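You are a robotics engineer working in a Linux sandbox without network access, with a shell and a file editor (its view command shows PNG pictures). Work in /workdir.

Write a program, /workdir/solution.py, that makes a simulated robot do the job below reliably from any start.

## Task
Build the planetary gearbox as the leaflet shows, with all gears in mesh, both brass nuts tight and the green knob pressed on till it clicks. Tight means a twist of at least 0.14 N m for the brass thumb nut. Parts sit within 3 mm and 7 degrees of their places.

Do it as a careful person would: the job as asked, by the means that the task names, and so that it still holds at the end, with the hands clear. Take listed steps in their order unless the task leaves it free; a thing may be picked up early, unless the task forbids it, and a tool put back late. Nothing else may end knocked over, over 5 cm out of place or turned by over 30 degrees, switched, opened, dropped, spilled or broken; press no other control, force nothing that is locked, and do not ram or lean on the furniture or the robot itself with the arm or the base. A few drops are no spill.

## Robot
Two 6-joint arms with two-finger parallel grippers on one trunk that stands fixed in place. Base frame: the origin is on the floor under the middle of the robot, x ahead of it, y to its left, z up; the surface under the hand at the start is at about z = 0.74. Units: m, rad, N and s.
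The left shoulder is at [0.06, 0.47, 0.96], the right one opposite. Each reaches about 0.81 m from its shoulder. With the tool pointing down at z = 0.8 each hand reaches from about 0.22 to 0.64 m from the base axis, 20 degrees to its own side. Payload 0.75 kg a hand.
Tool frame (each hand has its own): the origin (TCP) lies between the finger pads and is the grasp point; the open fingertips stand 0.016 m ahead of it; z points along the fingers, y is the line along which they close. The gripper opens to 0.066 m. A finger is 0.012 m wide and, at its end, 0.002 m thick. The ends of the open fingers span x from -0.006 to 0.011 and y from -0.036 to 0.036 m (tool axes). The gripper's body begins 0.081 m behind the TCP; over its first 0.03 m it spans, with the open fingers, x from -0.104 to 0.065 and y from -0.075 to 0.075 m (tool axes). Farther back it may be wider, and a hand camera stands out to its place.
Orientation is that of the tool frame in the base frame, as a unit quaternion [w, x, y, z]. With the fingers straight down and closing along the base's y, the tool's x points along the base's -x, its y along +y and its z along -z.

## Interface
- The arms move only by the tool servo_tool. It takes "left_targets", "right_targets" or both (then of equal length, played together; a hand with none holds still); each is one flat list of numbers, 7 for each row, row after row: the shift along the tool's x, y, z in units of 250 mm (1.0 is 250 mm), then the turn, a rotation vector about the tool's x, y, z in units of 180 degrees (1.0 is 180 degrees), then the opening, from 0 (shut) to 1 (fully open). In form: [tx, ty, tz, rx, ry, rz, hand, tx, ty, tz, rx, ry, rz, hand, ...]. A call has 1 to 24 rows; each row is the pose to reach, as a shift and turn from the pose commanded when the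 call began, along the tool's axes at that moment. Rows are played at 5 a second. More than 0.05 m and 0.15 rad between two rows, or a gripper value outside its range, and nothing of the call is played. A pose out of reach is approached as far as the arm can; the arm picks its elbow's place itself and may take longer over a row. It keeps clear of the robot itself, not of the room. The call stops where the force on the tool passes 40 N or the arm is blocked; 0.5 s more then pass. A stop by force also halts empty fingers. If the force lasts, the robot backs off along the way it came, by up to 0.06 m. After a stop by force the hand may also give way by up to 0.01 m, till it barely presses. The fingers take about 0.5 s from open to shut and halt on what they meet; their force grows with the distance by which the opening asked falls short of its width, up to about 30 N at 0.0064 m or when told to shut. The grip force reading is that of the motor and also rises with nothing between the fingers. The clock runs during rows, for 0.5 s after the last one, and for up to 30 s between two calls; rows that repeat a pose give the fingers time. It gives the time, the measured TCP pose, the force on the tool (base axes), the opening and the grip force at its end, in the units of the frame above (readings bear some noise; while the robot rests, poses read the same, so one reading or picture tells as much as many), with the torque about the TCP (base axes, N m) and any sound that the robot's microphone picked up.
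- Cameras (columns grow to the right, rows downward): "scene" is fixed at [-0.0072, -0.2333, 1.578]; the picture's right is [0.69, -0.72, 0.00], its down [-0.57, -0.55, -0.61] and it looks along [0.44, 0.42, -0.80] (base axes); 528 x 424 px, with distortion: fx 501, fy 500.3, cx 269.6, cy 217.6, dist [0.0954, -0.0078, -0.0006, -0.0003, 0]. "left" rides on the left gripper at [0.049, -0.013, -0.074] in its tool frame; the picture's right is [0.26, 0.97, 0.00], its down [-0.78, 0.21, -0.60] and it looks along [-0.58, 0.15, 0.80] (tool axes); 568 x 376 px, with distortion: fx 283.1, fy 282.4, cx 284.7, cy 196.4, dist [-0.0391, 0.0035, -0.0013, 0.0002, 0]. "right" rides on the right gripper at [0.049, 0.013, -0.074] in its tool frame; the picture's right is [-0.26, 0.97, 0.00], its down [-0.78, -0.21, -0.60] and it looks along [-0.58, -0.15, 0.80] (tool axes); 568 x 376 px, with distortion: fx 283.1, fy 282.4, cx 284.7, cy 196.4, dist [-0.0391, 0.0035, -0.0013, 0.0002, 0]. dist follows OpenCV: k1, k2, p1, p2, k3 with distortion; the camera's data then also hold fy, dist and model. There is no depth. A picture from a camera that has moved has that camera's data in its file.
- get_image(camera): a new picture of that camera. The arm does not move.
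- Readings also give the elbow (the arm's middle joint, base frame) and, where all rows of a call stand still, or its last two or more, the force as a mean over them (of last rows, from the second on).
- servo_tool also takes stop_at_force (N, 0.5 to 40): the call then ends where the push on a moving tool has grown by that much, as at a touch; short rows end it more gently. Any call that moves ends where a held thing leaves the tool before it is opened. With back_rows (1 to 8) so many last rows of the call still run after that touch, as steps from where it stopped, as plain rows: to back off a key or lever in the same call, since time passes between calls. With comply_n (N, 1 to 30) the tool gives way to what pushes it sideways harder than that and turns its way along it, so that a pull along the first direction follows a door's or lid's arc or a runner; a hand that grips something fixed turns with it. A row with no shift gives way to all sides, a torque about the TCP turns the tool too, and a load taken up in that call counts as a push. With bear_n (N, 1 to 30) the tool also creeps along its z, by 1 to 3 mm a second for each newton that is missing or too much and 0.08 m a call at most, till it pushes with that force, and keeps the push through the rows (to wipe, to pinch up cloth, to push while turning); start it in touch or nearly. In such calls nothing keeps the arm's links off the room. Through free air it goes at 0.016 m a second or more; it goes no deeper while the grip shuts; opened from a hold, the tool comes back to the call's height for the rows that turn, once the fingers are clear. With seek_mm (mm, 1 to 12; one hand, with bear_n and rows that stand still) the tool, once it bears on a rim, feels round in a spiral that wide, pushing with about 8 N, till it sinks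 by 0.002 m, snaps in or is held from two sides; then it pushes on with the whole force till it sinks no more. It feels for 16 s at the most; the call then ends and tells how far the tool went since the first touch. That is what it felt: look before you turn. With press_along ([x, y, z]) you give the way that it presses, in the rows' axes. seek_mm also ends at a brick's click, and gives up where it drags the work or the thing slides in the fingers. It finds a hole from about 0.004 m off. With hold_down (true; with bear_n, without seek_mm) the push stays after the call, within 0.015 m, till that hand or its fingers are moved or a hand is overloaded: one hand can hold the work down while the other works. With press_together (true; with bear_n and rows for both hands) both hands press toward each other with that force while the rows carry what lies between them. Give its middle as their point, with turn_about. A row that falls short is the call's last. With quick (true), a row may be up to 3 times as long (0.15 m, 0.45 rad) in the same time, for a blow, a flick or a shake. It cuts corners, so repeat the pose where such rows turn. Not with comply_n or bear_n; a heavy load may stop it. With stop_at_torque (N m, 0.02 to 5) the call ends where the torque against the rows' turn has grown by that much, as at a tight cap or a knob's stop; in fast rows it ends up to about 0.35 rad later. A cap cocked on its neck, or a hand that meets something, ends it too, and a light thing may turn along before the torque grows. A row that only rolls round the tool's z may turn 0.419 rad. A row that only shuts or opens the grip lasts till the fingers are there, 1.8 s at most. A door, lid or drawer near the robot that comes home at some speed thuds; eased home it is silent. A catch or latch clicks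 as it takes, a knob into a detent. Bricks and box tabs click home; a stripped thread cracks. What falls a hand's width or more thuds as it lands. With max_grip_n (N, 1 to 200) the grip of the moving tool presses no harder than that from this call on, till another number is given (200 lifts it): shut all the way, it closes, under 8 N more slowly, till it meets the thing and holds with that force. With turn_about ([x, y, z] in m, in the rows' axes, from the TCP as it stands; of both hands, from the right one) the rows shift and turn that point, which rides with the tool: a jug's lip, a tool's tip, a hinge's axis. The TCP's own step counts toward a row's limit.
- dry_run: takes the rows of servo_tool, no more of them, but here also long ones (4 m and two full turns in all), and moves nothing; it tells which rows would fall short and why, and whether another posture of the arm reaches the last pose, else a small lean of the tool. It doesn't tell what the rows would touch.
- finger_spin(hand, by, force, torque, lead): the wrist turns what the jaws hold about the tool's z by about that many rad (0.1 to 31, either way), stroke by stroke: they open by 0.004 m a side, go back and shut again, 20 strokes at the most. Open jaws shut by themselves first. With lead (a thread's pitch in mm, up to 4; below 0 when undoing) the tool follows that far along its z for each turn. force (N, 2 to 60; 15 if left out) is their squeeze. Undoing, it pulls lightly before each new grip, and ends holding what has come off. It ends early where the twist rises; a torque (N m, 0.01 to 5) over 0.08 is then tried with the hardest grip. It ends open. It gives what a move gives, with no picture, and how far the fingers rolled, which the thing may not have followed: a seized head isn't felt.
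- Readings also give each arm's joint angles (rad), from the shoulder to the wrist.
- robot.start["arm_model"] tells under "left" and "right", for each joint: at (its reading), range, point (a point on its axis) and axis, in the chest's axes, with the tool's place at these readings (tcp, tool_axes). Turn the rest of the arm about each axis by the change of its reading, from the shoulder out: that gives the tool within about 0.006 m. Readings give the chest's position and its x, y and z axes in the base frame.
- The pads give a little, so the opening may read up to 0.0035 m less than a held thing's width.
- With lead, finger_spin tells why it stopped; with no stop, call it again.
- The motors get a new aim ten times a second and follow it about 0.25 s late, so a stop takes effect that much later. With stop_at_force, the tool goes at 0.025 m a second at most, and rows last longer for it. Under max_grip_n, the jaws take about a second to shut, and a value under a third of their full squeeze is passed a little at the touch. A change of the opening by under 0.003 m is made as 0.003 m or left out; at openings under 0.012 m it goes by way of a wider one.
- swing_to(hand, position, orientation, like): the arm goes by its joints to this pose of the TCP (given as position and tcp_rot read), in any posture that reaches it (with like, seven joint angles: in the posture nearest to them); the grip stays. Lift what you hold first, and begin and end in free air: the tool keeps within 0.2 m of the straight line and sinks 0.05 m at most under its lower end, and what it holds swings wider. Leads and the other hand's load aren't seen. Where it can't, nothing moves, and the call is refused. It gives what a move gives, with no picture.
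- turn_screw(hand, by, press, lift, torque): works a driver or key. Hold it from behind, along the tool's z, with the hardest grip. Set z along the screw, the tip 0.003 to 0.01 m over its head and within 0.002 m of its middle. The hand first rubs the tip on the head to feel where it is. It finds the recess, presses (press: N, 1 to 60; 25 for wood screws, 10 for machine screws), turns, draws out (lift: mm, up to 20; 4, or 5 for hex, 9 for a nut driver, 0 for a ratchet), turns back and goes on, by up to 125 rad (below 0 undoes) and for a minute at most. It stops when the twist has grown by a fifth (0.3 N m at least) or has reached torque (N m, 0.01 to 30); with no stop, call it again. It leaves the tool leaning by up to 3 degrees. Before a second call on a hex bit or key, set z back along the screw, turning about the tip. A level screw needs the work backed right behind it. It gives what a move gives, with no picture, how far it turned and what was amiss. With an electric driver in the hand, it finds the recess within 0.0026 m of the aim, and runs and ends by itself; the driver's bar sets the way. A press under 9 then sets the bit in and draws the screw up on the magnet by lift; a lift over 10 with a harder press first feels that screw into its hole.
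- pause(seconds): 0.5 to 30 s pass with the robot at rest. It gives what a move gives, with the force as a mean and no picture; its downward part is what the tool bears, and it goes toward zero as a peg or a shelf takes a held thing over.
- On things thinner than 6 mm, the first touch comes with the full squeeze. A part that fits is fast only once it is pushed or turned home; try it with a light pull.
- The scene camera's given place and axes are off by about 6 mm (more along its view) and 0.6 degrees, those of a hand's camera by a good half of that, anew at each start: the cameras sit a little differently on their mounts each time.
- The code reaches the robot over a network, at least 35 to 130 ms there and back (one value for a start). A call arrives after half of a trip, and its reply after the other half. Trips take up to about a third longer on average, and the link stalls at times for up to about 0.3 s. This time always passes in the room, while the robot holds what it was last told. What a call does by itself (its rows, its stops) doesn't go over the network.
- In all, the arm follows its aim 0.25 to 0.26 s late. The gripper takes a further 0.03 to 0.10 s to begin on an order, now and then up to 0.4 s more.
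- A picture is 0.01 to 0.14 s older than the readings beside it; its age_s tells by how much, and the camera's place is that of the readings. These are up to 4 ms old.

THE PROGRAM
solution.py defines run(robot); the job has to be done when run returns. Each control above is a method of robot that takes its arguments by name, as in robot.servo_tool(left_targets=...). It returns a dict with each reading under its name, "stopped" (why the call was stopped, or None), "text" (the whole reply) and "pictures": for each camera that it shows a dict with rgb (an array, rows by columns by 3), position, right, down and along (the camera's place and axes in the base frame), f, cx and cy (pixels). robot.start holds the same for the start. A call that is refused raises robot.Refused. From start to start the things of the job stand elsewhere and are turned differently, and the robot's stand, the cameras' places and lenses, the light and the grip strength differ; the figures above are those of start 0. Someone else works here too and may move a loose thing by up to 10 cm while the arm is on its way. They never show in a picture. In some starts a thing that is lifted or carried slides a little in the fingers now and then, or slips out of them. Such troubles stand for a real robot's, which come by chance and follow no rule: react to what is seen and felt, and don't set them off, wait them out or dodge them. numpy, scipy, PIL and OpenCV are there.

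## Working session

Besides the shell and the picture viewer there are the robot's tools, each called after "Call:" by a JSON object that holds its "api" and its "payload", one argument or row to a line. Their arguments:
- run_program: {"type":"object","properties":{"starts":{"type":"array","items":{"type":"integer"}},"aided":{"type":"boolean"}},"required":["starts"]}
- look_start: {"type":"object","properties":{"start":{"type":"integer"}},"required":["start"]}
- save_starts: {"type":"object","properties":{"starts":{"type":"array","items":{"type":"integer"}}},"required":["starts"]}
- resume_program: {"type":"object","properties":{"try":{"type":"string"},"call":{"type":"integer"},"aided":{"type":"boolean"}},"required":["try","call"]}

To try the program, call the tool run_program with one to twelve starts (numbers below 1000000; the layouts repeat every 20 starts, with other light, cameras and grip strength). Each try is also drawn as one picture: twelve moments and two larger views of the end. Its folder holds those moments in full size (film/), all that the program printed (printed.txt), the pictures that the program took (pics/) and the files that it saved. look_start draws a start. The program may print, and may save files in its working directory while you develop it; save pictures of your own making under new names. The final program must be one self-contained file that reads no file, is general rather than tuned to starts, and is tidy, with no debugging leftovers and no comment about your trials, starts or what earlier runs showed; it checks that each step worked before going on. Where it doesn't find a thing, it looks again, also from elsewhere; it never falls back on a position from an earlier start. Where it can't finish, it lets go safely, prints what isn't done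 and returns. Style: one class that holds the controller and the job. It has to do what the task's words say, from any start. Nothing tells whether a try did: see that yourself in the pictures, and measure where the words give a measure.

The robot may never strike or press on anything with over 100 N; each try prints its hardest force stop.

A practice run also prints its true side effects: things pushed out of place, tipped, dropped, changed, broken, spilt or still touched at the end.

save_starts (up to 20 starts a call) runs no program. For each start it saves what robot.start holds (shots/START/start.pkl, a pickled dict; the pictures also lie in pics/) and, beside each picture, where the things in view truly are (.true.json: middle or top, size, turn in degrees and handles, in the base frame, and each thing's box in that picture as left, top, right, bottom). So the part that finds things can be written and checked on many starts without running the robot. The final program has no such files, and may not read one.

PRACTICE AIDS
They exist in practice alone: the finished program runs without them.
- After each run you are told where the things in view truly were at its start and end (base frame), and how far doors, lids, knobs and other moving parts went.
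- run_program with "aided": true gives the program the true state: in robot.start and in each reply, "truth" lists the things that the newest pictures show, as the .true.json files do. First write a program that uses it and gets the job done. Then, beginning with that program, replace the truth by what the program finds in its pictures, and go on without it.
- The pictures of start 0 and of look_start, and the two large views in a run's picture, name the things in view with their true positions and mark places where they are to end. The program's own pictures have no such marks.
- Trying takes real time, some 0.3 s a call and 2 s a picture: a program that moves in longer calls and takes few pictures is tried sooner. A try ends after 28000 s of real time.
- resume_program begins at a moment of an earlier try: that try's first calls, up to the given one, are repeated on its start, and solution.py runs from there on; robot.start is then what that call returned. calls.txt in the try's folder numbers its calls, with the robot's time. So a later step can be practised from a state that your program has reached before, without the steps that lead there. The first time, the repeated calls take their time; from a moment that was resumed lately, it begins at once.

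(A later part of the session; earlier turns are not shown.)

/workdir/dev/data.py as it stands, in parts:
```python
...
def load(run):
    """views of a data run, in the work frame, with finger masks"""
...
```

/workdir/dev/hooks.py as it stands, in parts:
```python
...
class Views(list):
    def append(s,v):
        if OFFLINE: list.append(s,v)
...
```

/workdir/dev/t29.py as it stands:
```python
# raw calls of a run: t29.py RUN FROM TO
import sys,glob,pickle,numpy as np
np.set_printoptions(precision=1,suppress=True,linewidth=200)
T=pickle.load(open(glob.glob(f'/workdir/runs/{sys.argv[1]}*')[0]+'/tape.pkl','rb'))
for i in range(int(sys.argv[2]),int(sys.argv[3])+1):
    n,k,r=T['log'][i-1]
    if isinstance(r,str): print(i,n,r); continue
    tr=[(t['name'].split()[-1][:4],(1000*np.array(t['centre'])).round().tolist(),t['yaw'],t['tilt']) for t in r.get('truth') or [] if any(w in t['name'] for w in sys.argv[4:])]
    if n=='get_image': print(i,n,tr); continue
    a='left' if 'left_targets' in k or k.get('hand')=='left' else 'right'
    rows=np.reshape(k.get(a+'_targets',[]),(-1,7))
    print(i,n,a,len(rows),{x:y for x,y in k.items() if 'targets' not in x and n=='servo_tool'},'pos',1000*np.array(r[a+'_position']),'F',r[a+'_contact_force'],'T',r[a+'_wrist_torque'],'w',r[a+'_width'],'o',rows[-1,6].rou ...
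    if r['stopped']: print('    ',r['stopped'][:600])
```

```bash
cd /workdir; python dev/t29.py 040_start130 69 80 ring bearing | cut -c1-250; cat dev/pic.py; python dev/pic.py 040_start130 69,88,90,141,143,216 3
```

```text
69 get_image [('bear', [449.0, 328.0, 781.0], 97.0, 1), ('gear', [516.0, 198.0, 759.0], 87.0, 0)]
70 servo_tool left 24 {} pos [488.5 172.  843. ] F [-13.8, 11.8, 1.5] T [0.26, 0.24, 0.02] w 0.0 o 0.0 [('bear', [496.0, 258.0, 765.0], 175.0, 90), ('gear', [516.0, 198.0, 759.0], 87.0, 0)]
71 servo_tool left 4 {} pos [488.6 170.  843.1] F [-14.6, 11.4, 1.2] T [-0.05, -0.23, -0.04] w 0.0 o 0.0 [('bear', [496.0, 258.0, 765.0], 175.0, 90), ('gear', [516.0, 198.0, 759.0], 87.0, 0)]
72 servo_tool left 3 {} pos [488.7 169.9 843.1] F [-0.4, 0.0, 0.5] T [-0.1, -0.04, 0.03] w 0.008 o 0.12 [('bear', [496.0, 258.0, 765.0], 175.0, 90), ('gear', [516.0, 198.0, 759.0], 87.0, 0)]
73 servo_tool left 11 {} pos [489.4 169.9 873.7] F [1.4, -1.5, -8.6] T [-0.16, -0.3, -0.07] w 0.008 o 0.12 [('bear', [496.0, 258.0, 765.0], 175.0, 90), ('gear', [516.0, 198.0, 759.0], 87.0, 0)]
74 servo_tool left 21 {} pos [484.9  42.3 898. ] F [-8.2, 5.4, 1.5] T [0.1, 0.06, -0.03] w 0.066 o 1.0 [('bear', [496.0, 258.0, 765.0], 175.0, 90), ('gear', [516.0, 198.0, 759.0], 87.0, 0)]
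75 get_image [('bear', [496.0, 258.0, 765.0], 175.0, 90), ('gear', [516.0, 198.0, 759.0], 87.0, 0)]
76 servo_tool left 21 {} pos [436.7  29.2 889.9] F [-12.4, 15.6, -0.3] T [0.14, 0.01, 0.0] w 0.066 o 1.0 [('bear', [496.0, 258.0, 765.0], 175.0, 90), ('gear', [516.0, 198.0, 759.0], 87.0, 0)]
77 get_image [('bear', [496.0, 258.0, 765.0], 175.0, 90), ('gear', [516.0, 198.0, 759.0], 87.0, 0)]
78 servo_tool left 18 {} pos [502.6 130.1 909.4] F [19.0, -10.3, -1.7] T [0.0, 0.13, -0.05] w 0.066 o 1.0 [('bear', [496.0, 258.0, 765.0], 175.0, 90), ('gear', [516.0, 198.0, 759.0], 87.0, 0)]
79 get_image [('bear', [496.0, 258.0, 765.0], 175.0, 90), ('gear', [516.0, 198.0, 759.0], 87.0, 0)]
80 servo_tool left 13 {} pos [500.8 140.2 898.1] F [4.5, -3.0, -5.4] T [-0.03, -0.16, 0.02] w 0.066 o 1.0 [('bear', [496.0, 258.0, 765.0], 175.0, 90), ('gear', [516.0, 198.0, 759.0], 87.0, 0)]
"""pic.py RUN CALL,CALL [cols] [x0,y0,x1,y1]: the pictures taken at or after these calls of the tape"""
import sys,glob,os,cv2,numpy as np,pickle
sys.path.insert(0,'/workdir/dev')
from plot import grid
d=glob.glob(f'/workdir/runs/{sys.argv[1]}*')[0]; F=sorted(glob.glob(d+'/pics/*.png'),key=lambda f:int(os.path.basename(f).split('_')[0]))
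C=[int(l.split()[0]) for l in open(d+'/calls.txt') if 'get_image' in l]; F=F[len(F)-len(C):]
off=0
if os.path.exists(d+'/tape.pkl'):
    T=pickle.load(open(d+'/tape.pkl','rb'))
    if T.get('snap'): off=int(open(d+'/calls.txt').read().strip().split('\n')[-1].split()[0])-len(T['log'])
I=[]
for c in sys.argv[2].split(','):
    k=next(k for k,n in enumerate(C) if n>=int(c)+off); im=cv2.imread(F[k])
    if len(sys.argv)>4: x0,y0,x1,y1=map(int,sys.argv[4].split(',')); im=cv2.resize(im[y0:y1,x0:x1],None,fx=2,fy=2,interpolation=cv2.INTER_CUBIC)
    cv2.putText(im,str(C[k]-off),(4,14),0,.5,(0,255,255)); I.append(im)
grid(I,int(sys.argv[3]) if len(sys.argv)>3 else 2,'/workdir/v/a.png')
```

View /workdir/v/a.png

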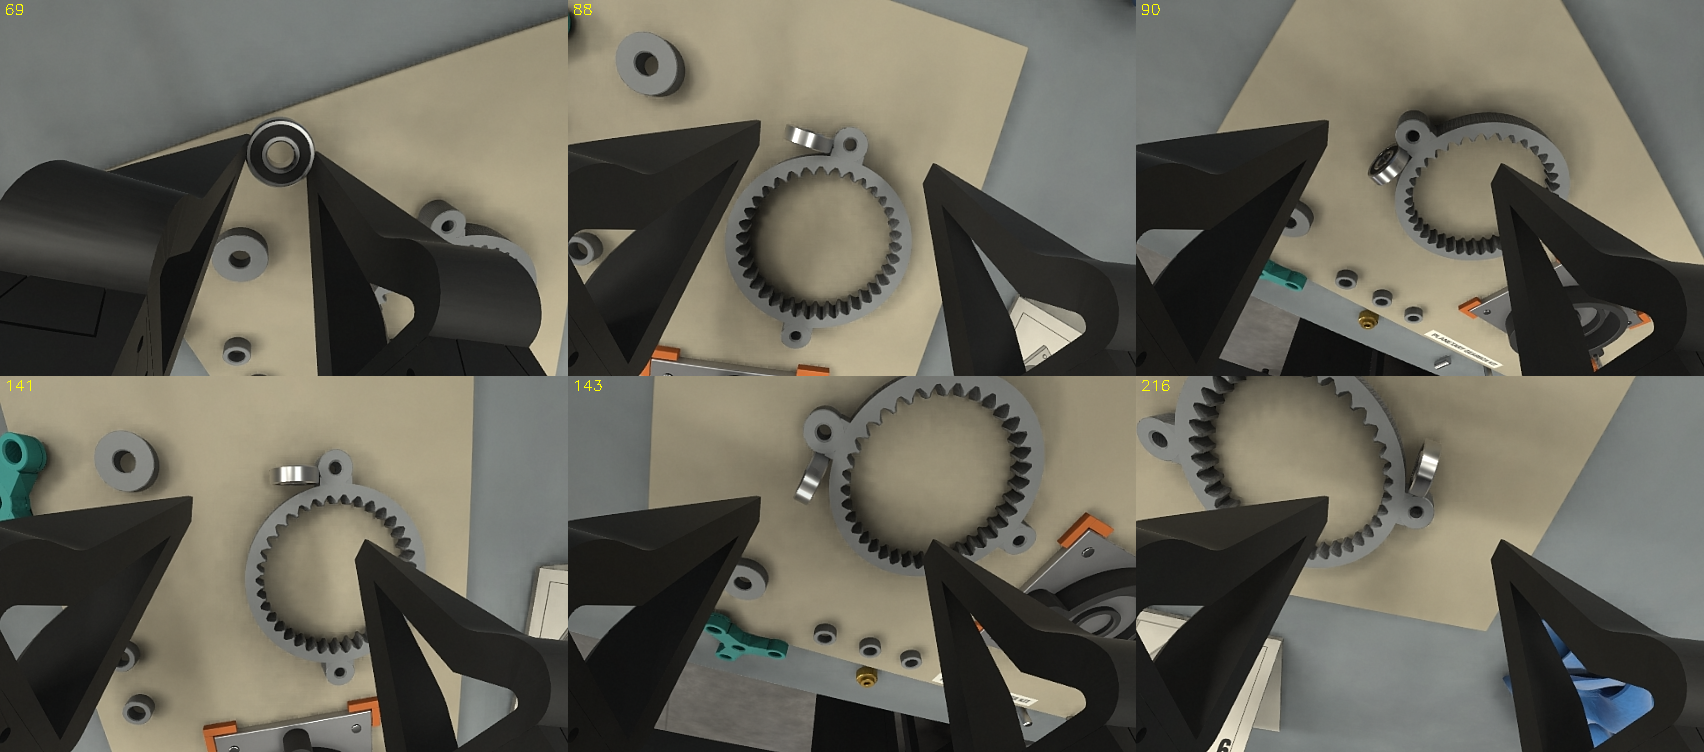

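```bash
cd /workdir; python dev/t29.py 040_start130 30 69 ring | grep -n "ring\|gear" | sed 's/.*\(^[0-9]*:[0-9]* [a-z_]*\).*\(\[(.*\)/\1 \2/' | cut -c1-120 | awk 'NR%3==0'
```

```text
3:32 servo_tool [('bear', [448.0, 330.0, 756.0], 97.0, 0), ('gear', [534.0, 281.0, 759.0], 89.0, 0)]
6:35 get_image [('bear', [448.0, 330.0, 756.0], 97.0, 0), ('gear', [534.0, 281.0, 759.0], 89.0, 0)]
9:38 servo_tool [('bear', [448.0, 330.0, 756.0], 97.0, 0), ('gear', [534.0, 281.0, 759.0], 89.0, 0)]
12:41 get_image [('bear', [448.0, 330.0, 756.0], 97.0, 0), ('gear', [534.0, 281.0, 759.0], 89.0, 0)]
15:44 servo_tool [('bear', [448.0, 330.0, 756.0], 97.0, 0), ('gear', [534.0, 281.0, 759.0], 89.0, 0)]
18:47 get_image [('bear', [448.0, 330.0, 756.0], 97.0, 0), ('gear', [534.0, 281.0, 759.0], 89.0, 0)]
21:50 servo_tool [('bear', [448.0, 330.0, 756.0], 97.0, 0), ('gear', [534.0, 281.0, 759.0], 89.0, 0)]
24:53 get_image [('bear', [448.0, 330.0, 756.0], 97.0, 0), ('gear', [534.0, 281.0, 759.0], 89.0, 0)]
27:56 servo_tool [('bear', [448.0, 330.0, 756.0], 97.0, 0), ('gear', [516.0, 198.0, 759.0], 87.0, 0)]
30:59 get_image [('bear', [448.0, 330.0, 756.0], 97.0, 0), ('gear', [516.0, 198.0, 759.0], 87.0, 0)]
33:62 servo_tool [('bear', [448.0, 330.0, 756.0], 97.0, 0), ('gear', [516.0, 198.0, 759.0], 87.0, 0)]
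36:65 servo_tool [('bear', [448.0, 330.0, 756.0], 97.0, 0), ('gear', [516.0, 198.0, 759.0], 87.0, 0)]
39:68 servo_tool [('bear', [449.0, 328.0, 781.0], 97.0, 1), ('gear', [516.0, 198.0, 759.0], 87.0, 0)]
```

```bash
cd /workdir; cat > dev/t36.py <<'EOF'
# unexplained moves of loose parts: jumps between consecutive sightings with no hand near
import sys,glob,pickle,numpy as np
np.set_printoptions(precision=0,suppress=True,linewidth=200)
for pat in sys.argv[1:]:
  for d in sorted(glob.glob(f'/workdir/runs/{pat}_*')):
    try: T=pickle.load(open(d+'/tape.pkl','rb'))
    except Exception: continue
    first={}
    out=[]
    seen=[]  # (name,pos,call)
    closed=False
    for i,(n,k,r) in enumerate([(0,0,T['start'])]+T['log']):
        if isinstance(r,str): continue
        tr=r.get('truth') or []
        hands=[1000*np.array(r[a+'_position']) for a in('left','right') if a+'_position' in r] or hands
        for t in tr:
            p=1000*np.array(t['centre'])
            same=[s for s in seen if s[0]==t['name'] and np.linalg.norm(s[1]-p)<6]
            if same: same[0][1]=p; same[0][2]=i; continue
            n_kind={'axle':3,'planet gear':3,'nut':2}
            cnt=next((v for k_,v in n_kind.items() if k_ in t['name']),1)
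            mine=[s for s in seen if s[0]==t['name']]
            if len(mine)<cnt: seen.append([t['name'],p,i]); continue
            cand=[s for s in mine if not any(u['name']==s[0] and np.linalg.norm(1000*np.array(u['centre'])-s[1])<6 for u in tr)]
            if not cand: continue
            hd=min(np.linalg.norm(h-p) for h in hands)
            s=min(cand,key=lambda s:(s[3] if len(s)>3 else 1)*np.linalg.norm(s[1]-p))
            if hd>45 and (len(s)<4 or s[3]==1) and np.linalg.norm(s[1]-p)<115: out.append(f"{t['name'].split()[-1]}@{s[2]}-{i} {s[1]}->{p} hand {hd:.0f}")
            s[1]=p; s[2]=i
            s[3:]=[0.01 if hd<45 else 1]
    print(d[-12:], '; '.join(out[:3]))
EOF
python dev/t36.py 035 036 039 040
```

```text
035_start101 gear@534-535 [635. 188. 759.]->[636. 205. 759.] hand 151
035_start102 axle@235-252 [449.  93. 780.]->[401.  74. 780.] hand 116; axle@278-279 [401.  74. 780.]->[449.  93. 780.] hand 67; gear@456-457 [485. 319. 759.]->[487. 318. 786.] hand 48
035_start103 
035_start104 gear@722-723 [617. 175. 759.]->[615. 176. 782.] hand 49; gear@726-727 [499. 114. 778.]->[497. 115. 765.] hand 49; gear@746-747 [495. 113. 760.]->[494. 113. 783.] hand 58
035_start106 gear@465-466 [642. 315. 759.]->[641. 316. 779.] hand 49; gear@469-470 [578. 119. 826.]->[581. 120. 820.] hand 51; cover@644-645 [582. 117. 838.]->[580. 120. 826.] hand 55
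035_start107 bearing@55-56 [535. 215. 756.]->[592. 171. 756.] hand 86; gear@689-690 [649. 237. 759.]->[647. 238. 783.] hand 50; gear@692-693 [551. 134. 841.]->[567. 106. 859.] hand 49
035_start109 gear@562-563 [492. 216. 759.]->[491. 216. 782.] hand 51; gear@566-567 [430.  21. 830.]->[429.  21. 817.] hand 48
035_start110 gear@612-613 [535. 282. 759.]->[537. 282. 786.] hand 51; gear@616-617 [480.  20. 831.]->[481.  21. 820.] hand 50; gear@634-635 [481.  20. 801.]->[480.  21. 795.] hand 49
036_start101 gear@513-514 [633. 189. 759.]->[630. 189. 781.] hand 48; gear@517-518 [578. -29. 827.]->[579. -29. 816.] hand 49; gear@885-886 [581. -26. 790.]->[587. -23. 786.] hand 91
036_start103 gear@436-437 [511. 341. 759.]->[510. 342. 784.] hand 53
036_start110 gear@512-513 [533. 282. 759.]->[532. 282. 781.] hand 51; gear@516-517 [481.  21. 832.]->[480.  22. 819.] hand 51; gear@528-529 [480.  20. 811.]->[480.  21. 805.] hand 51
036_start111 bearing@53-54 [505. 312. 756.]->[435. 330. 756.] hand 89; gear@464-465 [592. 316. 759.]->[591. 316. 784.] hand 51; gear@468-469 [530. 120. 829.]->[529. 120. 817.] hand 51
036_start112 gear@873-874 [537. 195. 759.]->[537. 194. 785.] hand 52; gear@877-878 [480. -27. 827.]->[479. -28. 812.] hand 50; gear@891-892 [480. -30. 807.]->[480. -29. 799.] hand 51
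036_start113 gear@260-261 [ 395. -110.  759.]->[ 339. -147.  759.] hand 120; gear@446-447 [510. 366. 759.]->[509. 367. 783.] hand 52; gear@448-449 [509. 367. 783.]->[482. 304. 831.] hand 49
036_start114 axle@324-325 [492. 163. 794.]->[494. 169. 811.] hand 51
036_start115 axle@211-212 [382.  -2. 745.]->[358.  58. 745.] hand 89; gear@516-517 [592. 315. 759.]->[591. 315. 783.] hand 52; gear@520-521 [529. 118. 830.]->[531. 120. 819.] hand 53
039_start101 gear@566-567 [634. 190. 759.]->[632. 192. 782.] hand 48; gear@570-571 [580. -30. 826.]->[582. -30. 819.] hand 49; knob@1238-1239 [ 433. -338.  753.]->[ 430. -338.  747.] hand 347
039_start114 gear@465-466 [592. 366. 759.]->[590. 367. 781.] hand 55; gear@469-470 [529. 167. 828.]->[530. 170. 819.] hand 55
039_start116 nut@273-274 [399. -81. 758.]->[ 423. -161.  758.] hand 144; gear@533-534 [492. 265. 759.]->[492. 266. 784.] hand 50; gear@536-537 [459. 156. 836.]->[431.  71. 827.] hand 48
039_start117 gear@511-512 [541. 388. 759.]->[539. 388. 781.] hand 52; gear@515-516 [480. 120. 831.]->[480. 119. 820.] hand 52; gear@517-518 [479. 119. 820.]->[479. 120. 814.] hand 51
039_start118 bearing@53-54 [373. 189. 756.]->[433. 211. 756.] hand 88; gear@441-442 [504. 307. 759.]->[503. 307. 784.] hand 52; gear@443-444 [503. 307. 784.]->[502. 230. 837.] hand 47
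039_start120 gear@427-428 [542. 365. 759.]->[542. 365. 785.] hand 53; gear@429-430 [542. 365. 785.]->[498. 278. 835.] hand 52; gear@430-431 [498. 278. 835.]->[480. 170. 829.] hand 52
039_start125 gear@275-276 [ 495. -160.  759.]->[ 469. -196.  759.] hand 112; gear@276-277 [ 469. -196.  759.]->[ 454. -216.  759.] hand 137; gear@488-489 [632. 265. 759.]->[632. 265. 784.] hand 53
039_start128 bearing@53-54 [475. 193. 756.]->[522. 262. 756.] hand 111; gear@542-543 [627. 222. 759.]->[629. 221. 786.] hand 50; gear@545-546 [517. 120. 849.]->[529.  68. 871.] hand 52
040_start119 gear@564-565 [527. 337. 759.]->[527. 335. 785.] hand 49; gear@566-567 [527. 335. 785.]->[488. 258. 839.] hand 46; gear@567-568 [488. 258. 839.]->[432. 168. 830.] hand 49
040_start122 gear@158-159 [484. 319. 759.]->[454. 318. 759.] hand 106; gear@455-456 [455. 318. 759.]->[458. 317. 784.] hand 48; gear@493-494 [427. 168. 778.]->[425. 169. 802.] hand 50
040_start123 gear@503-504 [510. 343. 759.]->[509. 343. 782.] hand 49; gear@507-508 [429.  70. 826.]->[430.  70. 820.] hand 50; cover@649-650 [ 491. -129.  759.]->[ 490. -130.  786.] hand 55
040_start126 gear@597-598 [641. 315. 759.]->[639. 316. 782.] hand 52; gear@601-602 [578. 118. 829.]->[581. 120. 820.] hand 51; knob@721-722 [433. -86. 753.]->[426. -85. 747.] hand 275
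040_start127 axle@231-232 [434.  71. 745.]->[405. 113. 745.] hand 76
040_start129 gear@490-491 [492. 215. 759.]->[493. 214. 787.] hand 53; gear@493-494 [428. 124. 842.]->[431.  20. 831.] hand 47; gear@495-496 [431.  20. 831.]->[429.  20. 820.] hand 47
040_start130 gear@53-54 [534. 281. 759.]->[516. 198. 759.] hand 153
040_start135 bearing@87-88 [507. 286. 756.]->[523. 221. 756.] hand 82
```

```bash
cd /workdir; cat dev/core.py; cat dev/see.py; cat dev/mksurv.py; cat dev/t33.py; cat dev/snap.py; ls dev
```

```text
import sys,glob,os,pickle,time
sys.path.insert(0,'/workdir/dev')
for _f in sorted(glob.glob('/workdir/src/[a-e]_*.py')): exec(compile(open(_f).read(),_f,'exec'))
from plot import grid,plot
np.set_printoptions(precision=2,suppress=True,linewidth=170)
def draw(view,sets,z=2,crop=None,flip=True,label=''):
    im=(255*np.clip(view.image[:,:,::-1]/255,0,1)**.7).astype(np.uint8)
    im=cv2.resize(im,None,fx=z,fy=z,interpolation=cv2.INTER_CUBIC)
    for e in sets:
        uv=project(view,carry(inv(view.pose)@e.body.pose,e.points))
        t=edge_misfit(e,1.0)[1] if hasattr(e,'found') else np.ones(len(uv))
        for p,w in zip(uv,t): cv2.circle(im,tuple(np.round(((p+.5)*z-.5)*16).astype(int)),12,(0,255,0) if w>.3 else (0,0,255),-1,cv2.LINE_AA,4)
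    if crop is not None:
        x0,y0,x1,y1=[int(max(0,c)*z) for c in crop]; im=im[y0:y1,x0:x1]
    if flip: im=im[::-1,::-1]
    im=np.ascontiguousarray(im); cv2.putText(im,label,(4,14),0,.45,(0,255,255)); return im
def tool_of(L,h):
    q=L[h+'_tcp_rot']; return pose(Rotation.from_quat([q[1],q[2],q[3],q[0]]).as_matrix(),1000*np.array(L[h+'_position']))
"""see.py RUN KIND CALL,CALL,... [half size] [zoom]: crops round a part, without and with the model's edges"""
from snap import *
from core import draw
run,kind,calls=sys.argv[1],sys.argv[2],[int(c) for c in sys.argv[3].split(',')]; R=int(sys.argv[4]) if len(sys.argv)>4 else 40; Z=float(sys.argv[5]) if len(sys.argv)>5 else 2.5
d=glob.glob(f'/workdir/runs/{run}*')[0]; ns={}; exec(compile(open(d+'/solution.py').read(),d+'/solution.py','exec'),ns)
G=ns['GearboxBuilder']; old=G.match; A=[];Bm=[]
def match(b,view):
    v=old(b,view); n=len(ns['TAPE'].log)
    if n in calls:
        tip=b.hand(v.arm)[:3,3]; p=min([p for p in b.known() if p.kind==kind],key=lambda p:np.linalg.norm(p.pose[:3,3]-tip))
        u,w=ns['pixels_of'](v,ns['carry'](p.pose,p.shape.middle)); c=(u-R,w-R,u+R,w+R)
        S=[ns['find_edges'](e,3) for e in [ns['expected_edges'](v,o,b.scene()) for o in b.known() if b.in_sight(v,o)] if len(e.uv)>2]
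        print(n,v.scores.get(id(p)),[(round(ns['agreement'](e),2),len(e.uv)) for e in S if e.body is p])
        A.append(draw(v,[],Z,c,label=str(n))); Bm.append(draw(v,S,Z,c))
    return v
G.match=match; replay(run,None,max(calls)+1,True,ns); grid(A+Bm,len(A),'/workdir/v/a.png')
# cache the overview of runs: mksurv.py RUN...
from replay import *
for run in sys.argv[1:]:
    ns=code('e_all.py'); G=ns['GearboxBuilder']
    def stop(self,*a,**k): raise End('survey')
    G.candidates=stop
    ns=replay(run,'e_all.py',ns=ns); b=ns['B']; ns['snapshot'](b,'x')
    T=[]
    for l in [ns['P'].T['start']]+[l[2] for l in ns['P'].T['log'][:52]]:
        for t in l.get('truth') or []:
            if not any(u['name']==t['name'] and np.linalg.norm(np.subtract(u['centre'],t['centre']))<.004 for u in T): T.append(t)
    o=[t for t in T if 'board' in t['name']][0]['centre']
    T=[dict(t,at=1000*(np.array(t['centre'])-[*o[:2],.752])) for t in T]
    V=[{k:(x.astype(np.float16) if k=='image' else x) for k,x in vars(v).items() if k not in('arm','sets','scores')} for v in b.overview]
    pickle.dump(dict(views=V,truth=T,snap=ns['SNAPS'][-1][2]),open(f'dev/surv/{run}.pkl','wb')); print(run,len(V),len(T))
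# whole stock-taking on cached surveys (no inspections)
from replay import *
import time
ns=code(); globals().update({k:v for k,v in ns.items() if k not in('run','print')})
class R: start=pickle.load(open('runs/010_start100/tape.pkl','rb'))['start']
b=GearboxBuilder(R)
NM={'bearing':'bearing','carrier':'carrier','axle':'axle','planet':'planet gear','ring':'ring gear','sun':'sun','cover':'cover','nut':'nut','knob':'knob'}
for run in sys.argv[1:]:
    d=pickle.load(open(f'dev/surv/{run}.pkl','rb')); restore(b,d['snap']); t0=time.time()
    V=[Record(**dict(v,bare=None)) for v in d['views']]
    for v in V: v.image=v.image.astype(np.float32)
    for p in b.parts: p.pose=None
    line=run
    for kind in CUES:
        parts=b.of_kind(kind); A=[t for t in d['truth'] if NM[kind] in t['name']]
        fits=b.candidates(parts[0],V,24 if kind=='axle' else len(parts)+1); line+=f' {kind[:3]}'
        for k,(score,where) in enumerate(fits[:len(parts)+(kind=='axle')]):
            m=carry(where,b.shapes[kind].middle); t=min(A,key=lambda t:np.linalg.norm(t['at']-m)); e=np.linalg.norm(t['at']-m)
            line+=f' {score:.2f}'+(f'(!{e:.0f})' if e>3 else '')
            if k<len(parts) and score>.5*PLAUSIBLE: b.settle_on(parts[k],score,where)
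    print(line,round(time.time()-t0),'s',flush=True)
"""snap.py RUN CALL|TAG[:n] -> /tmp/snap.pkl (state after that call of the tape); prints the call to resume from"""
from replay import *
def own(run,stop=None,quiet=True):
    d=glob.glob(f'/workdir/runs/{run}*')[0]; ns={}; exec(compile(open(d+'/solution.py').read(),d+'/solution.py','exec'),ns); return replay(run,None,stop,quiet,ns)
if __name__=='__main__':
    d=glob.glob(f'/workdir/runs/{sys.argv[1]}*')[0]; T=pickle.load(open(d+'/tape.pkl','rb'))
    offset=int(open(d+'/calls.txt').read().strip().split('\n')[-1].split()[0])-len(T['log'])
    if sys.argv[2].isdigit():
        ns=own(sys.argv[1],int(sys.argv[2])); ns['snapshot'](ns['B'],'x'); S=ns['SNAPS'][-1]
    else:
        tag,_,n=sys.argv[2].partition(':'); S=[s for s in T['snaps'] if s[1]==tag][int(n or 0)]
    pickle.dump(S[2],open('/tmp/snap.pkl','wb')); print(os.path.basename(d),'call',S[0]+offset)
an1.py
an2.py
ba.py
ba1.pkl
base0.py
base1.py
build.py
cams.pkl
core.py
crops.py
data.py
e_all.py
e_body.py
e_drop.py
e_fine.py
e_nut.py
e_nut2.py
e_nut3.py
e_one.py
e_rep.py
e_seek.py
e_survey.py
e_touch.py
e_two.py
exp1.py
fing.pkl
fing.py
fing2.py
geo0.py
hooks.py
lg.sh
mksurv.py
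mkviews.py
mounts.pkl
par.pkl
parts.py
pic.py
plot.py
poses.pkl
replay.py
see.py
show.py
snap.py
st.sh
sub.py
surv
survey.pkl
t1.py
t10.py
t11.py
t12.py
t13.py
t14.py
t15.py
t16.py
t17.py
t18.py
t19.py
t2.py
t20.py
t21.py
t22.py
t23.py
t24.py
t25.py
t26.py
t27.py
t28.py
t29.py
t3.py
t30.py
t31.py
t32.py
t33.py
t34.py
t35.py
t36.py
t4.py
t5.py
t6.py
t7.py
t8.py
t9.py
views.pkl
views2.pkl
```

```bash
cd /workdir; cat src/c_kit.py src/d_see.py src/e_land.py
```

```text
# ---------------------------------------------------------------- the kit

TABLE = -12.0
PAINTS = {"table": (112, 113, 118), "finger": (32, 30, 29), "wood": (175, 160, 140),
          "label": (230, 220, 209), "black": (60, 58, 58), "grey": (135, 132, 131),
          "white": (208, 197, 186), "orange": (195, 103, 58), "teal": (52, 135, 130),
          "yellow": (178, 146, 40), "green": (72, 143, 70), "plate": (150, 144, 146),
          "brass": (170, 133, 58), "steel": (125, 120, 118)}
COLOURS = np.array(list(PAINTS.values()), float)
MIRRORS = np.array([name in ("brass", "steel") for name in PAINTS])
SIDES = (-1, 1)
THIRDS = (0, 120 * DEG, 240 * DEG)
STUD, ORBIT = 62.0, 30.0


def ears(z0, z1, paint):
    return [(outline, z0, z1, paint, 0) for s in SIDES
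            for outline in (disc(9.5, 0, s * STUD), box(-9, 9, *sorted((s * 50, s * STUD))))]


def board_layers():
    layers = [(box(-129.8, 129.8, -319.7, 319.7), TABLE, 0, "wood", 0),
              (box(-125, -111, -65, 65), -1, 0, "label", 0)]
    layers += [(box(*sorted((a * x0, a * 62.7)), *sorted((b * y0, b * 81.5))), 0, 5, "orange", 0)
               for a in SIDES for b in SIDES for x0, y0 in ((56, 59.1), (40.1, 75))]
    for x, y, radius, height in ((-100, 105, 9, 8), (-100, 145, 9, 8), (-100, 185, 9, 8),
                                 (-70, 255, 15, 9), (-35, -285, 12, 9)):
        layers += [(disc(radius, x, y), 0, height, "grey", 0), (disc(5.55, x, y), 0, height, None, 0)]
    return layers


def housing_layers():
    layers = [(box(-55.8, 55.8, -74.7, 74.7), 0, 6, "plate", 0)] + ears(6, 24, "black")
    for outer, inner, height in ((54, 47.25, 24), (38.9, 34.65, 14), (17.9, 13.4, 11)):
        layers += [(disc(outer), 6, height, "black", 0), (disc(inner), 6, height, None, 0),
                   (disc(inner), 0, 6, "plate", 0)]
    return layers + [(disc(2.8, 0, s * STUD), 24, 54, "steel", 1) for s in SIDES]


def part_layers():
    gear = cogs(12, [(12.1, 2.1), (15, 1.2), (17.2, 0.6)])
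    gaps = spun(cogs(36, [(43.3, 3.1), (45, 2.8), (48, 0.8)]), 5 * DEG)
    arms = [(spun(outline, a), 7, 17, "teal", 0)
            for a in THIRDS for outline in (box(0, 26, -8, 8), disc(9, ORBIT))]
    spokes = [(spun(box(-6, 6, -48, 48), a), 3, 9, "white", 0) for a in (0, 90 * DEG)]
    return {
        "bearing": [(disc(13), 0, 8, "steel", 0.4), (disc(12.2), 0, 8, "plate", 0),
                    (disc(11.1), 0, 8, "black", 0), (disc(7.15), 0, 8, "plate", 0),
                    (disc(5.4), 0, 8, None, 0)],
        "carrier": [(disc(5), 0, 7, "teal", 0.7), (disc(12), 7, 17, "teal", 0)] + arms
        + [(spun(disc(5.2, ORBIT), a), 9, 17, None, 0.7) for a in THIRDS]
        + [(disc(4.85), 9.5, 17, None, 0.7)],
        "axle": [(disc(5), 0, 24, "steel", 1)],
        "planet": [(gear, 0, 14, "orange", 0.4), (disc(5.2), 0, 14, None, 0.6)],
        "ring": [(disc(54.1), 0, 14, "grey", 0)] + ears(0, 14, "grey") + [(gaps, 0, 14, None, 0.3)]
        + [(disc(3.1, 0, s * STUD), 0, 14, None, 0.7) for s in SIDES],
        "sun": [(disc(4.5), 0, 7, "yellow", 0.7), (gear, 7, 21, "yellow", 0.4),
                (disc(6), 21, 35.5, "yellow", 0.3), (disc(4), 35.5, 46, "yellow", 0.7)],
        "cover": [(disc(54), 0, 9, "white", 0), (disc(47), 0, 9, None, 0)] + ears(0, 9, "white") + spokes
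        + [(disc(13.1), 2, 13, "white", 0.3), (disc(6.25), 2, 13, None, 0.7)]
        + [(disc(3.1, 0, s * STUD), 0, 9, None, 0.7) for s in SIDES],
        "nut": [(disc(6.9), 0, 4, "brass", 0.3), (disc(10.25), 4, 13, "brass", 0.7),
                (disc(3.1), 0, 13, None, 0.5)],
        "knob": [(disc(15.6), 0, 14, "green", 1.1), (disc(4), 0, 11, None, 0.5)],
        # A lying axle mirrors the table, and shows only as the image of the lamps in it.
        "streak": [(box(0, 1, -4, 4), 0, 24, "black", 0), (disc(1.4, 2.4), 1, 23, "label", 0)],
    }


# ---------------------------------------------------------------- seeing

def make_view(picture):
    image = picture["rgb"].astype(np.float32)
    rotation = np.array([picture["right"], picture["down"], picture["along"]], float).T
    return Record(image=cv2.GaussianBlur(image, (0, 0), 0.6), gain=np.ones(3), fingers=[], bare=None,
                  size=np.array(image.shape[1::-1]), dist=np.array(picture["dist"], float),
                  focal=np.array([picture["f"], picture["fy"]]),
                  centre=np.array([picture["cx"], picture["cy"]]),
                  pose=pose(Rotation.from_matrix(rotation).as_matrix(),
                            1000 * np.array(picture["position"])))


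def distort(view, flat):
    k1, k2, p1, p2 = view.dist[:4]
    x, y = flat[..., 0], flat[..., 1]
    r2 = np.minimum(x * x + y * y, 3.0)
    scale = 1 + k1 * r2 + k2 * r2 * r2
    return np.stack([x * scale + 2 * p1 * x * y + p2 * (r2 + 2 * x * x),
                     y * scale + p1 * (r2 + 2 * y * y) + 2 * p2 * x * y], -1)


def project(view, points):
    """Pixels of points in the camera's frame."""
    return distort(view, points[..., :2] / np.maximum(points[..., 2:], 1.0)) * view.focal + view.centre


def pixels_of(view, points):
    """Pixels of points in the work frame."""
    return project(view, carry(inv(view.pose), points))


def rays(view, pixels):
    """Directions in the work frame through these pixels."""
    seen = (np.asarray(pixels, float) - view.centre) / view.focal
    flat = seen.copy()
    for _ in range(4):
        flat += seen - distort(view, flat)
    return unit(np.concatenate([flat, np.ones_like(flat[..., :1])], -1)) @ view.pose[:3, :3].T


def inside(view, pixels, margin=3):
    return ((pixels > margin) & (pixels < view.size - 1 - margin)).all(-1)


def sample(image, pixels):
    pixels = pixels.astype(np.float32)
    return cv2.remap(image, pixels[..., 0], pixels[..., 1], cv2.INTER_LINEAR,
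                     borderMode=cv2.BORDER_REPLICATE)


def finger_depth(view, directions):
    """How far these rays go before they meet a finger."""
    local = directions @ view.pose[:3, :3]
    depth = np.full(len(local), np.inf)
    for planes in view.fingers:
        rate = local @ planes[:, :3].T + 1e-12
        reach = -planes[:, 3] / rate
        enter = np.where(rate < 0, reach, 0).max(1)
        depth = np.where(enter < np.where(rate > 0, reach, depth[:, None]).min(1),
                         np.minimum(enter, depth), depth)
    return depth


def cast(view, directions, scene):
    """What these rays meet: its distance, its place in the scene list, its paint and its light."""
    eye = view.pose[:3, 3]
    depth = np.where(directions[:, 2] < -0.01, (TABLE - eye[2]) / np.minimum(directions[:, 2], -0.01), 5e3)
    owner = np.full(len(depth), -1)
    paint, light = np.zeros(len(depth), int), np.ones(len(depth))
    for index, body in enumerate(scene):
        shape = body.shape
        o, d = carry(inv(body.pose), eye), directions @ body.pose[:3, :3] + 1e-9
        a, b = (shape.lo - 0.1 - o) / d, (shape.hi + 0.1 - o) / d
        near, far = np.maximum(np.minimum(a, b).max(1), 0), np.minimum(np.maximum(a, b).min(1), depth)
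        k = np.flatnonzero(far > near)
        if not len(k):
            continue
        count = min(int((far - near)[k].max() / 0.6) + 3, 110)
        t = (near[k, None] + (far - near)[k, None] * np.linspace(0, 1, count)).astype(np.float32)
        o, d = o.astype(np.float32), d[k].astype(np.float32)
        cell = shape.cell_of(o[0] + d[:, :1] * t, o[1] + d[:, 1:2] * t)
        z = o[2] + d[:, 2:] * t
        low, top = shape.low.take(cell), shape.top.take(cell)
        full = (z >= low) & (z <= top)
        row = np.flatnonzero(full.any(1))
        first = full[row].argmax(1)
        before = z[row, np.maximum(first - 1, 0)]
        rise = body.pose[2, 2]
        wall = 0.9 * np.sqrt(max(0.0, 1 - rise * rise))
        facing = np.where(before > top[row, first], rise, np.where(before < low[row, first], -rise, wall))
        k = k[row]
        depth[k], owner[k] = t[row, first], index
        paint[k], light[k] = shape.paints.take(cell[row, first]), 0.58 + 0.42 * facing
    finger = finger_depth(view, directions)
    hidden = finger < depth
    depth[hidden], owner[hidden], paint[hidden] = finger[hidden], -2, 1
    return depth, owner, paint, light


def hue(colours):
    return colours / (colours.sum(-1, keepdims=True) + 45) - colours.mean(-1, keepdims=True) / (
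        colours.sum(-1, keepdims=True) + 45)


def expected_edges(view, body, scene, most=500):
    """The edges of a body that the view should show, with the colours on their two sides."""
    local = inv(view.pose) @ body.pose
    rows = outline_points(body.shape, inv(local)[:3, 3])
    points = carry(local, rows[:, :3])
    uv = project(view, points)
    keep = (points[:, 2] > 15) & inside(view, uv, 4)
    rows, points, uv = rows[keep], points[keep], uv[keep]
    along = unit(project(view, points + 0.1 * rows[:, 3:6] @ local[:3, :3].T) - uv)
    normal = along[:, ::-1] * [1, -1]
    grid = 2.5
    while True:
        key = (uv // grid) @ [1, 1000] + 1e6 * rows[:, 7]
        k = np.unique(key, return_index=True)[1]
        if len(k) <= 1.8 * most:
            break
        grid *= 1.4
    rows, points, uv, normal = rows[k], points[k], uv[k], normal[k]
    distance = np.linalg.norm(points, axis=1)
    aside = normal * np.maximum(1.2, 0.7 + 0.9 * rows[:, 6] * view.focal[0] / distance)[:, None]
    directions = rays(view, np.r_[uv - aside, uv + aside])
    depth, owner, paint, light = (a.reshape(2, -1) for a in cast(view, directions, scene))
    slack = 1.2 + rows[:, 6] + 5 * distance / view.focal[0]
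    own = owner == next(i for i, other in enumerate(scene) if other is body)
    seen = ((depth > distance - 1.5 * slack).all(0) & (owner != -2).all(0)
            & (own & (depth < distance + 2 * slack)).any(0))
    colours = COLOURS[paint] * light[..., None] * view.gain
    mirror = MIRRORS[paint].any(0)
    seen &= mirror & (paint[0] != paint[1]) | (np.abs(colours[1] - colours[0]).max(1) > 6)
    return Record(view=view, body=body, points=rows[seen, :3], uv=uv[seen], normal=normal[seen],
                  colours=colours[:, seen], mirror=mirror[seen], own=own[:, seen],
                  lettered=((paint == list(PAINTS).index("label")) & ~own).any(0)[seen],
                  sheen=(MIRRORS[paint] * np.where(light < 0.8, 0.12, 0.04))[:, seen])


def edge_filter(edges):
    """For each edge, the colour weights that give 1 for the expected step across it."""
    change = edges.colours[1] - edges.colours[0]
    mean = unit(edges.colours.sum(0))
    weights = change - 0.85 * mean * (change * mean).sum(1, keepdims=True)
    return weights / ((weights * change).sum(1, keepdims=True) + 12)


def find_edges(edges, reach):
    """Looks across each expected edge and notes the likeliest steps of colour."""
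    steps = np.arange(-reach - 2, reach + 2.01, 0.5)
    line = sample(edges.view.image, edges.uv[:, None] + edges.normal[:, None] * steps[:, None])
    change = line[:, 4:] - line[:, :-4]
    answer = np.einsum("nsc,nc->ns", change, edge_filter(edges))
    plain = edges.mirror & (np.abs(hue(edges.colours / edges.view.gain)).max((0, 2)) < 0.06)
    answer[plain] = np.linalg.norm(change[plain], axis=2) / 60
    left, mid, right = answer[:, 1:-3], answer[:, 2:-2], answer[:, 3:-1]
    strong = np.linalg.norm(change[:, 2:-2], axis=2)
    weight = np.where((mid >= left) & (mid > right) & (mid > 0),
                      mid * mid / (mid * mid + 0.04) * strong ** 2 / (strong ** 2 + 25), 0)
    for side, colours in enumerate((line[:, :-8], line[:, 8:])):
        wanted = hue(edges.colours[side] / edges.view.gain)[:, None]
        allowed = 0.035 + 0.5 * np.linalg.norm(wanted, axis=2) + edges.sheen[side, :, None]
        off = np.linalg.norm(hue(colours / edges.view.gain) - wanted, axis=2) / allowed
        floor = np.where(edges.own[side], 0.02, 0.3)[:, None]
        weight *= floor + (1 - floor) / (1 + off ** 4)
    weight[edges.lettered] *= 0.25  # the letters on the board's label have edges everywhere
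    best = np.argsort(-weight, 1)[:, :4]
    place = steps[4:-4] + 0.25 * (right - left) / np.maximum(2 * mid - left - right, 1e-6)
    edges.weight = np.take_along_axis(weight, best, 1)
    edges.found = np.clip(np.take_along_axis(place, best, 1), -reach - 1, reach + 1)
    return edges


def pixel_slopes(view, points, normal):
    """How far the pixels of points in the camera's frame go along the normals, for small steps."""
    slope = normal * view.focal / points[:, 2:]
    slope = np.c_[slope, -(slope * points[:, :2]).sum(1) / points[:, 2]]
    return np.c_[slope, np.cross(points, slope)]


def edge_misfit(edges, sigma):
    """How far each edge lies from what was found, the trust in that, and how poses change it."""
    view = edges.view
    local = inv(view.pose) @ edges.body.pose
    points = carry(local, edges.points)
    off = edges.found - ((project(view, points) - edges.uv) * edges.normal).sum(1, keepdims=True)
    share = edges.weight * np.exp(-0.5 * (off / sigma) ** 2)
    total = share.sum(1)
    trust = total / (total + 0.15) * edges.weight.max(1)
    slopes = pixel_slopes(view, points, edges.normal)
    own = slopes[:, :3] @ local[:3, :3]
    return (share * off).sum(1) / (total + 1e-9), trust, -slopes, np.c_[own, np.cross(edges.points, own)]


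def agreement(edges):
    """The share of the expected edges that the picture shows within a pixel."""
    if not len(edges.uv):
        return 0.0
    points = carry(inv(edges.view.pose) @ edges.body.pose, edges.points)
    off = edges.found - ((project(edges.view, points) - edges.uv) * edges.normal).sum(1, keepdims=True)
    return float((edges.weight * np.exp(-0.5 * off ** 2)).max(1).sum() / (len(off) + 3))


def fit(views, bodies, scene, free, spread, reaches=(7, 3), most=500):
    """Moves the free cameras and bodies, within their spread, onto the edges in the pictures.

    Returns the pull on them (their steps are spread @ pull), its information, and the edges.
    """
    start = [thing.pose for thing in free]
    slot = {id(thing): 6 * i for i, thing in enumerate(free)}
    size = 6 * len(free)
    moved, pull, info, sets = np.zeros(size), np.zeros(size), np.zeros((size, size)), []
    for reach in reaches:
        sets = [expected_edges(view, body, scene, most) for view in views for body in bodies]
        sets = [find_edges(edges, reach) for edges in sets if len(edges.uv) >= 6]
        for sigma in np.geomspace(0.6 * reach, max(0.7, 0.2 * reach), 5):
            info, pull = np.zeros((size, size)), np.zeros(size)
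            for edges in sets:
                off, trust, by_camera, by_body = edge_misfit(edges, sigma)
                slopes = np.zeros((len(off), size))
                for thing, columns in ((edges.view, by_camera), (edges.body, by_body)):
                    if id(thing) in slot:
                        slopes[:, slot[id(thing)]:slot[id(thing)] + 6] = columns
                trust = trust / (0.5 * sigma) ** 2 / (1 + trust.sum() / 40)
                info += slopes.T @ (slopes * trust[:, None])
                pull += slopes.T @ (trust * off)
            pull = np.linalg.solve(np.eye(size) + info @ spread, pull + info @ moved)
            moved = spread @ pull
            for i, thing in enumerate(free):
                thing.pose = start[i] @ step(moved[6 * i:6 * i + 6])
    return pull, info, sets


def sighting_doubt(view, body):
    """The spread of the errors in a body's pose that one picture cannot be rid of, most of all in range."""
    way = body.shape.middle - carry(inv(body.pose), view.pose[:3, 3])
    radius = np.linalg.norm(body.shape.hi - body.shape.lo) / 3
    pixel = np.linalg.norm(way) / view.focal[0]
    errors = np.c_[adjoint(shift(*-body.shape.middle)) * pixel * np.repeat([0.3, 1 / radius], 3),
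                   np.r_[way * pixel / radius, 0, 0, 0]]
    return errors @ errors.T


def edge_answers(sets, softness, moved):
    """How well a picture's slopes follow the expected edges, for each way of moving these.

    moved(points, pixels) gives the moved edges' pixels, one row for each edge.
    """
    view = sets[0].view
    points = np.vstack([carry(e.body.pose, e.points) for e in sets])
    uv, normal = (np.vstack([getattr(e, name) for e in sets]) for name in ("uv", "normal"))
    weights = np.vstack([edge_filter(e) for e in sets])
    soft = cv2.GaussianBlur(view.image, (0, 0), softness)
    slopes = [cv2.Sobel(soft, -1, *d) / 2.5 for d in ((1, 0), (0, 1))]
    chosen, total = np.linspace(0, len(uv) - 1, min(len(uv), 260)).astype(int), 0
    for k in np.array_split(chosen, 8):
        where = moved(points[k], uv[k])
        answer = sum(np.einsum("nsc,nc->ns", sample(slopes[a], where), weights[k] * normal[k, a, None])
                     for a in (0, 1))
        total = total + (np.clip(answer, -0.2, 0.5) * inside(view, where)).sum(0)
    return total / len(chosen)


def best_slide(sets, reach, stride):
    """The slide of the picture, in pixels, that lays the most expected edges on real ones."""
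    line = np.arange(-reach, reach + 0.01, stride)
    slides = np.stack(np.meshgrid(line, line), -1).reshape(-1, 2)
    return slides[edge_answers(sets, 0.7 * stride, lambda _, uv: uv[:, None] + slides).argmax()]


def sweep(sets, offsets, softness):
    """How well the bodies' edges lie on real ones when the bodies are shifted by these offsets."""
    return edge_answers(sets, softness, lambda points, _: pixels_of(sets[0].view, points[:, None] + offsets))


# ---------------------------------------------------------------- the terrain

GROUND_X, GROUND_Y = np.arange(-340, 341), np.arange(-700, 701)
LEAFLET = 148


def ground_cell(points):
    column = np.clip((points[..., 0] - GROUND_X[0] + 0.5).astype(np.int32), 0, len(GROUND_X) - 1)
    row = np.clip((points[..., 1] - GROUND_Y[0] + 0.5).astype(np.int32), 0, len(GROUND_Y) - 1)
    return row * len(GROUND_X) + column


def bare_ground(board):
    """The heights of the table and the board."""
    return np.maximum(board.top.take(board.cell_of(*np.meshgrid(GROUND_X, GROUND_Y))), TABLE).astype(np.float32)


def widened(height, radius):
    return cv2.dilate(height, cv2.getStructuringElement(cv2.MORPH_ELLIPSE, (2 * radius + 1,) * 2))


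def narrowed(height, radius):
    return -widened(-height, radius)


def fenced(height, radius):
    """A terrain with a margin round everything, and with the leaflet that leans behind the board."""
    return widened(np.maximum(height, np.clip(1.75 * (GROUND_X - LEAFLET), TABLE, 265).astype(np.float32)), radius)


def clearance(poses, points, height):
    """For each pose, how far the lowest of these points stays above the terrain."""
    if poses.ndim == 3 and len(poses) > 300:
        return np.concatenate([clearance(poses[k:k + 300], points, height) for k in range(0, len(poses), 300)])
    poses = poses.astype(np.float32)
    placed = points.astype(np.float32) @ poses[..., :3, :3].swapaxes(-1, -2) + poses[..., None, :3, 3]
    return (placed[..., 2] - height.take(ground_cell(placed))).min(-1)
```

```bash
cd /workdir; cat dev/replay.py; cat > dev/t37.py <<'EOF'
# inspect-axle statistics: lying fits, true and false
import re,glob,numpy as np
A=[]
for f in glob.glob('/workdir/runs/03[4-9]_*/said.txt')+glob.glob('/workdir/runs/04*/said.txt'):
    for l in open(f):
        m=re.search(r'inspect (\w+) \[(.*?)\] err \[(.*?)\] true .* tilt (\d+)/(\d+)',l)
        if m:
            e=np.linalg.norm(np.array(m[3].split(),float)[:2]); A.append((m[1],max(map(float,m[2].split())),e,int(m[4]),int(m[5])))
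for kind in sorted({a[0] for a in A}):
    for name,sel in(('lying',lambda a:60<a[3]<120),('other',lambda a:not 60<a[3]<120)):
        lim=14 if kind=='carrier' else 5
        T=sorted(a[1] for a in A if a[0]==kind and sel(a) and a[2]<lim); F=sorted(a[1] for a in A if a[0]==kind and sel(a) and a[2]>=lim)
        print(kind,name,'true',len(T),T[:10],'| false',len(F),F[-8:])
EOF
python dev/t37.py
```

```text
"""offline replay of a taped run with the current sources:  ns=replay(run, experiment file)"""
import sys,glob,re,pickle,os,json
sys.path.insert(0,'/workdir/dev')
import numpy as np,cv2
from plot import grid,plot
class End(BaseException): pass
class Player:
    class Refused(Exception): pass
    def __init__(s,run,stop=None):
        s.dir=glob.glob(f'/workdir/runs/{run}*')[0]; s.T=pickle.load(open(s.dir+'/tape.pkl','rb')); s.n=0; s.stop=stop; s.worst=0
        s.files=sorted(glob.glob(s.dir+'/pics/*.png'),key=lambda f:int(os.path.basename(f).split('_')[0])); s.start=s.T['start']
        first=min(int(os.path.basename(f).split('_')[0]) for f in s.files)
        for c,p in s.start['pictures'].items(): p['rgb']=np.zeros((376,568,3),np.uint8)
        s.pics=s.files[len(s.files)-sum(l[0]=='get_image' for l in s.T['log']):]; s.k=0
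    def __getattr__(s,name):
        def call(**k):
            if s.n>=len(s.T['log']) or s.n==s.stop: raise End('end of tape')
            n,k0,r=s.T['log'][s.n]
            if n!=name or (name=='get_image' and k!=k0): raise End(f'diverged at {s.n}: {name} for {n}')
            s.n+=1
            if isinstance(r,str): raise s.Refused(r)
            if name=='get_image':
                r=dict(r,pictures={k['camera']:dict(r['pictures'][k['camera']],rgb=cv2.imread(s.pics[s.k])[:,:,::-1])}); s.k+=1
            return r
        return call
def code(exp=None):
    src=''.join(open(f).read() for f in sorted(glob.glob('/workdir/src/[a-z]_*.py')))
    out=re.sub(r'(?m)^( *)#~ ',r'\1',src)+'\n\n'+open('/workdir/dev/hooks.py').read()+'\n'+(open('/workdir/dev/'+exp).read() if exp else '')
    open('/tmp/replayed.py','w').write(out); ns={}; exec(compile(out,'/tmp/replayed.py','exec'),ns); return ns
def replay(run,exp,stop=None,quiet=True,ns=None):
    ns=ns or code(exp); P=Player(run,stop); ns['OFFLINE']=True; ns['SNAP']=P.T.get('snap')
    for k in ('VIEWS','TRACE','SAID','SNAPS'): ns[k].clear()
    if quiet: ns['print']=lambda *a:None
    try: ns['run'](P)
    except End as e: print(e)
    ns['P']=P; return ns
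axle lying true 24 [0.31, 0.31, 0.32, 0.33, 0.35, 0.38, 0.38, 0.38, 0.39, 0.39] | false 11 [0.11, 0.12, 0.14, 0.14, 0.15, 0.17, 0.17, 0.25]
axle other true 96 [0.28, 0.36, 0.38, 0.38, 0.41, 0.41, 0.41, 0.41, 0.41, 0.42] | false 128 [0.3, 0.3, 0.3, 0.3, 0.31, 0.31, 0.34, 0.35]
bearing lying true 0 [] | false 30 [0.28, 0.29, 0.3, 0.32, 0.34, 0.37, 0.38, 0.39]
bearing other true 39 [0.44, 0.45, 0.49, 0.53, 0.55, 0.55, 0.55, 0.56, 0.56, 0.58] | false 5 [0.05, 0.22, 0.23, 0.24, 0.34]
carrier lying true 0 [] | false 0 []
carrier other true 34 [0.48, 0.53, 0.54, 0.54, 0.55, 0.56, 0.56, 0.56, 0.56, 0.57] | false 0 []
cover lying true 0 [] | false 0 []
cover other true 43 [0.66, 0.67, 0.68, 0.68, 0.69, 0.7, 0.71, 0.71, 0.71, 0.71] | false 0 []
knob lying true 0 [] | false 0 []
knob other true 29 [0.53, 0.55, 0.57, 0.57, 0.58, 0.58, 0.58, 0.59, 0.59, 0.59] | false 0 []
nut lying true 7 [0.42, 0.46, 0.47, 0.48, 0.5, 0.5, 0.51] | false 19 [0.16, 0.17, 0.18, 0.19, 0.19, 0.19, 0.19, 0.23]
nut other true 65 [0.32, 0.35, 0.43, 0.46, 0.46, 0.48, 0.48, 0.48, 0.49, 0.49] | false 27 [0.14, 0.15, 0.15, 0.16, 0.16, 0.16, 0.17, 0.2]
planet lying true 0 [] | false 1 [0.01]
planet other true 107 [0.37, 0.41, 0.42, 0.42, 0.43, 0.43, 0.43, 0.44, 0.44, 0.44] | false 1 [0.0]
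ring lying true 0 [] | false 0 []
ring other true 27 [0.39, 0.43, 0.44, 0.47, 0.48, 0.49, 0.49, 0.49, 0.5, 0.51] | false 0 []
sun lying true 12 [0.28, 0.33, 0.33, 0.34, 0.34, 0.35, 0.35, 0.36, 0.36, 0.36] | false 0 []
sun other true 32 [0.39, 0.4, 0.4, 0.41, 0.41, 0.42, 0.42, 0.42, 0.43, 0.43] | false 0 []
```

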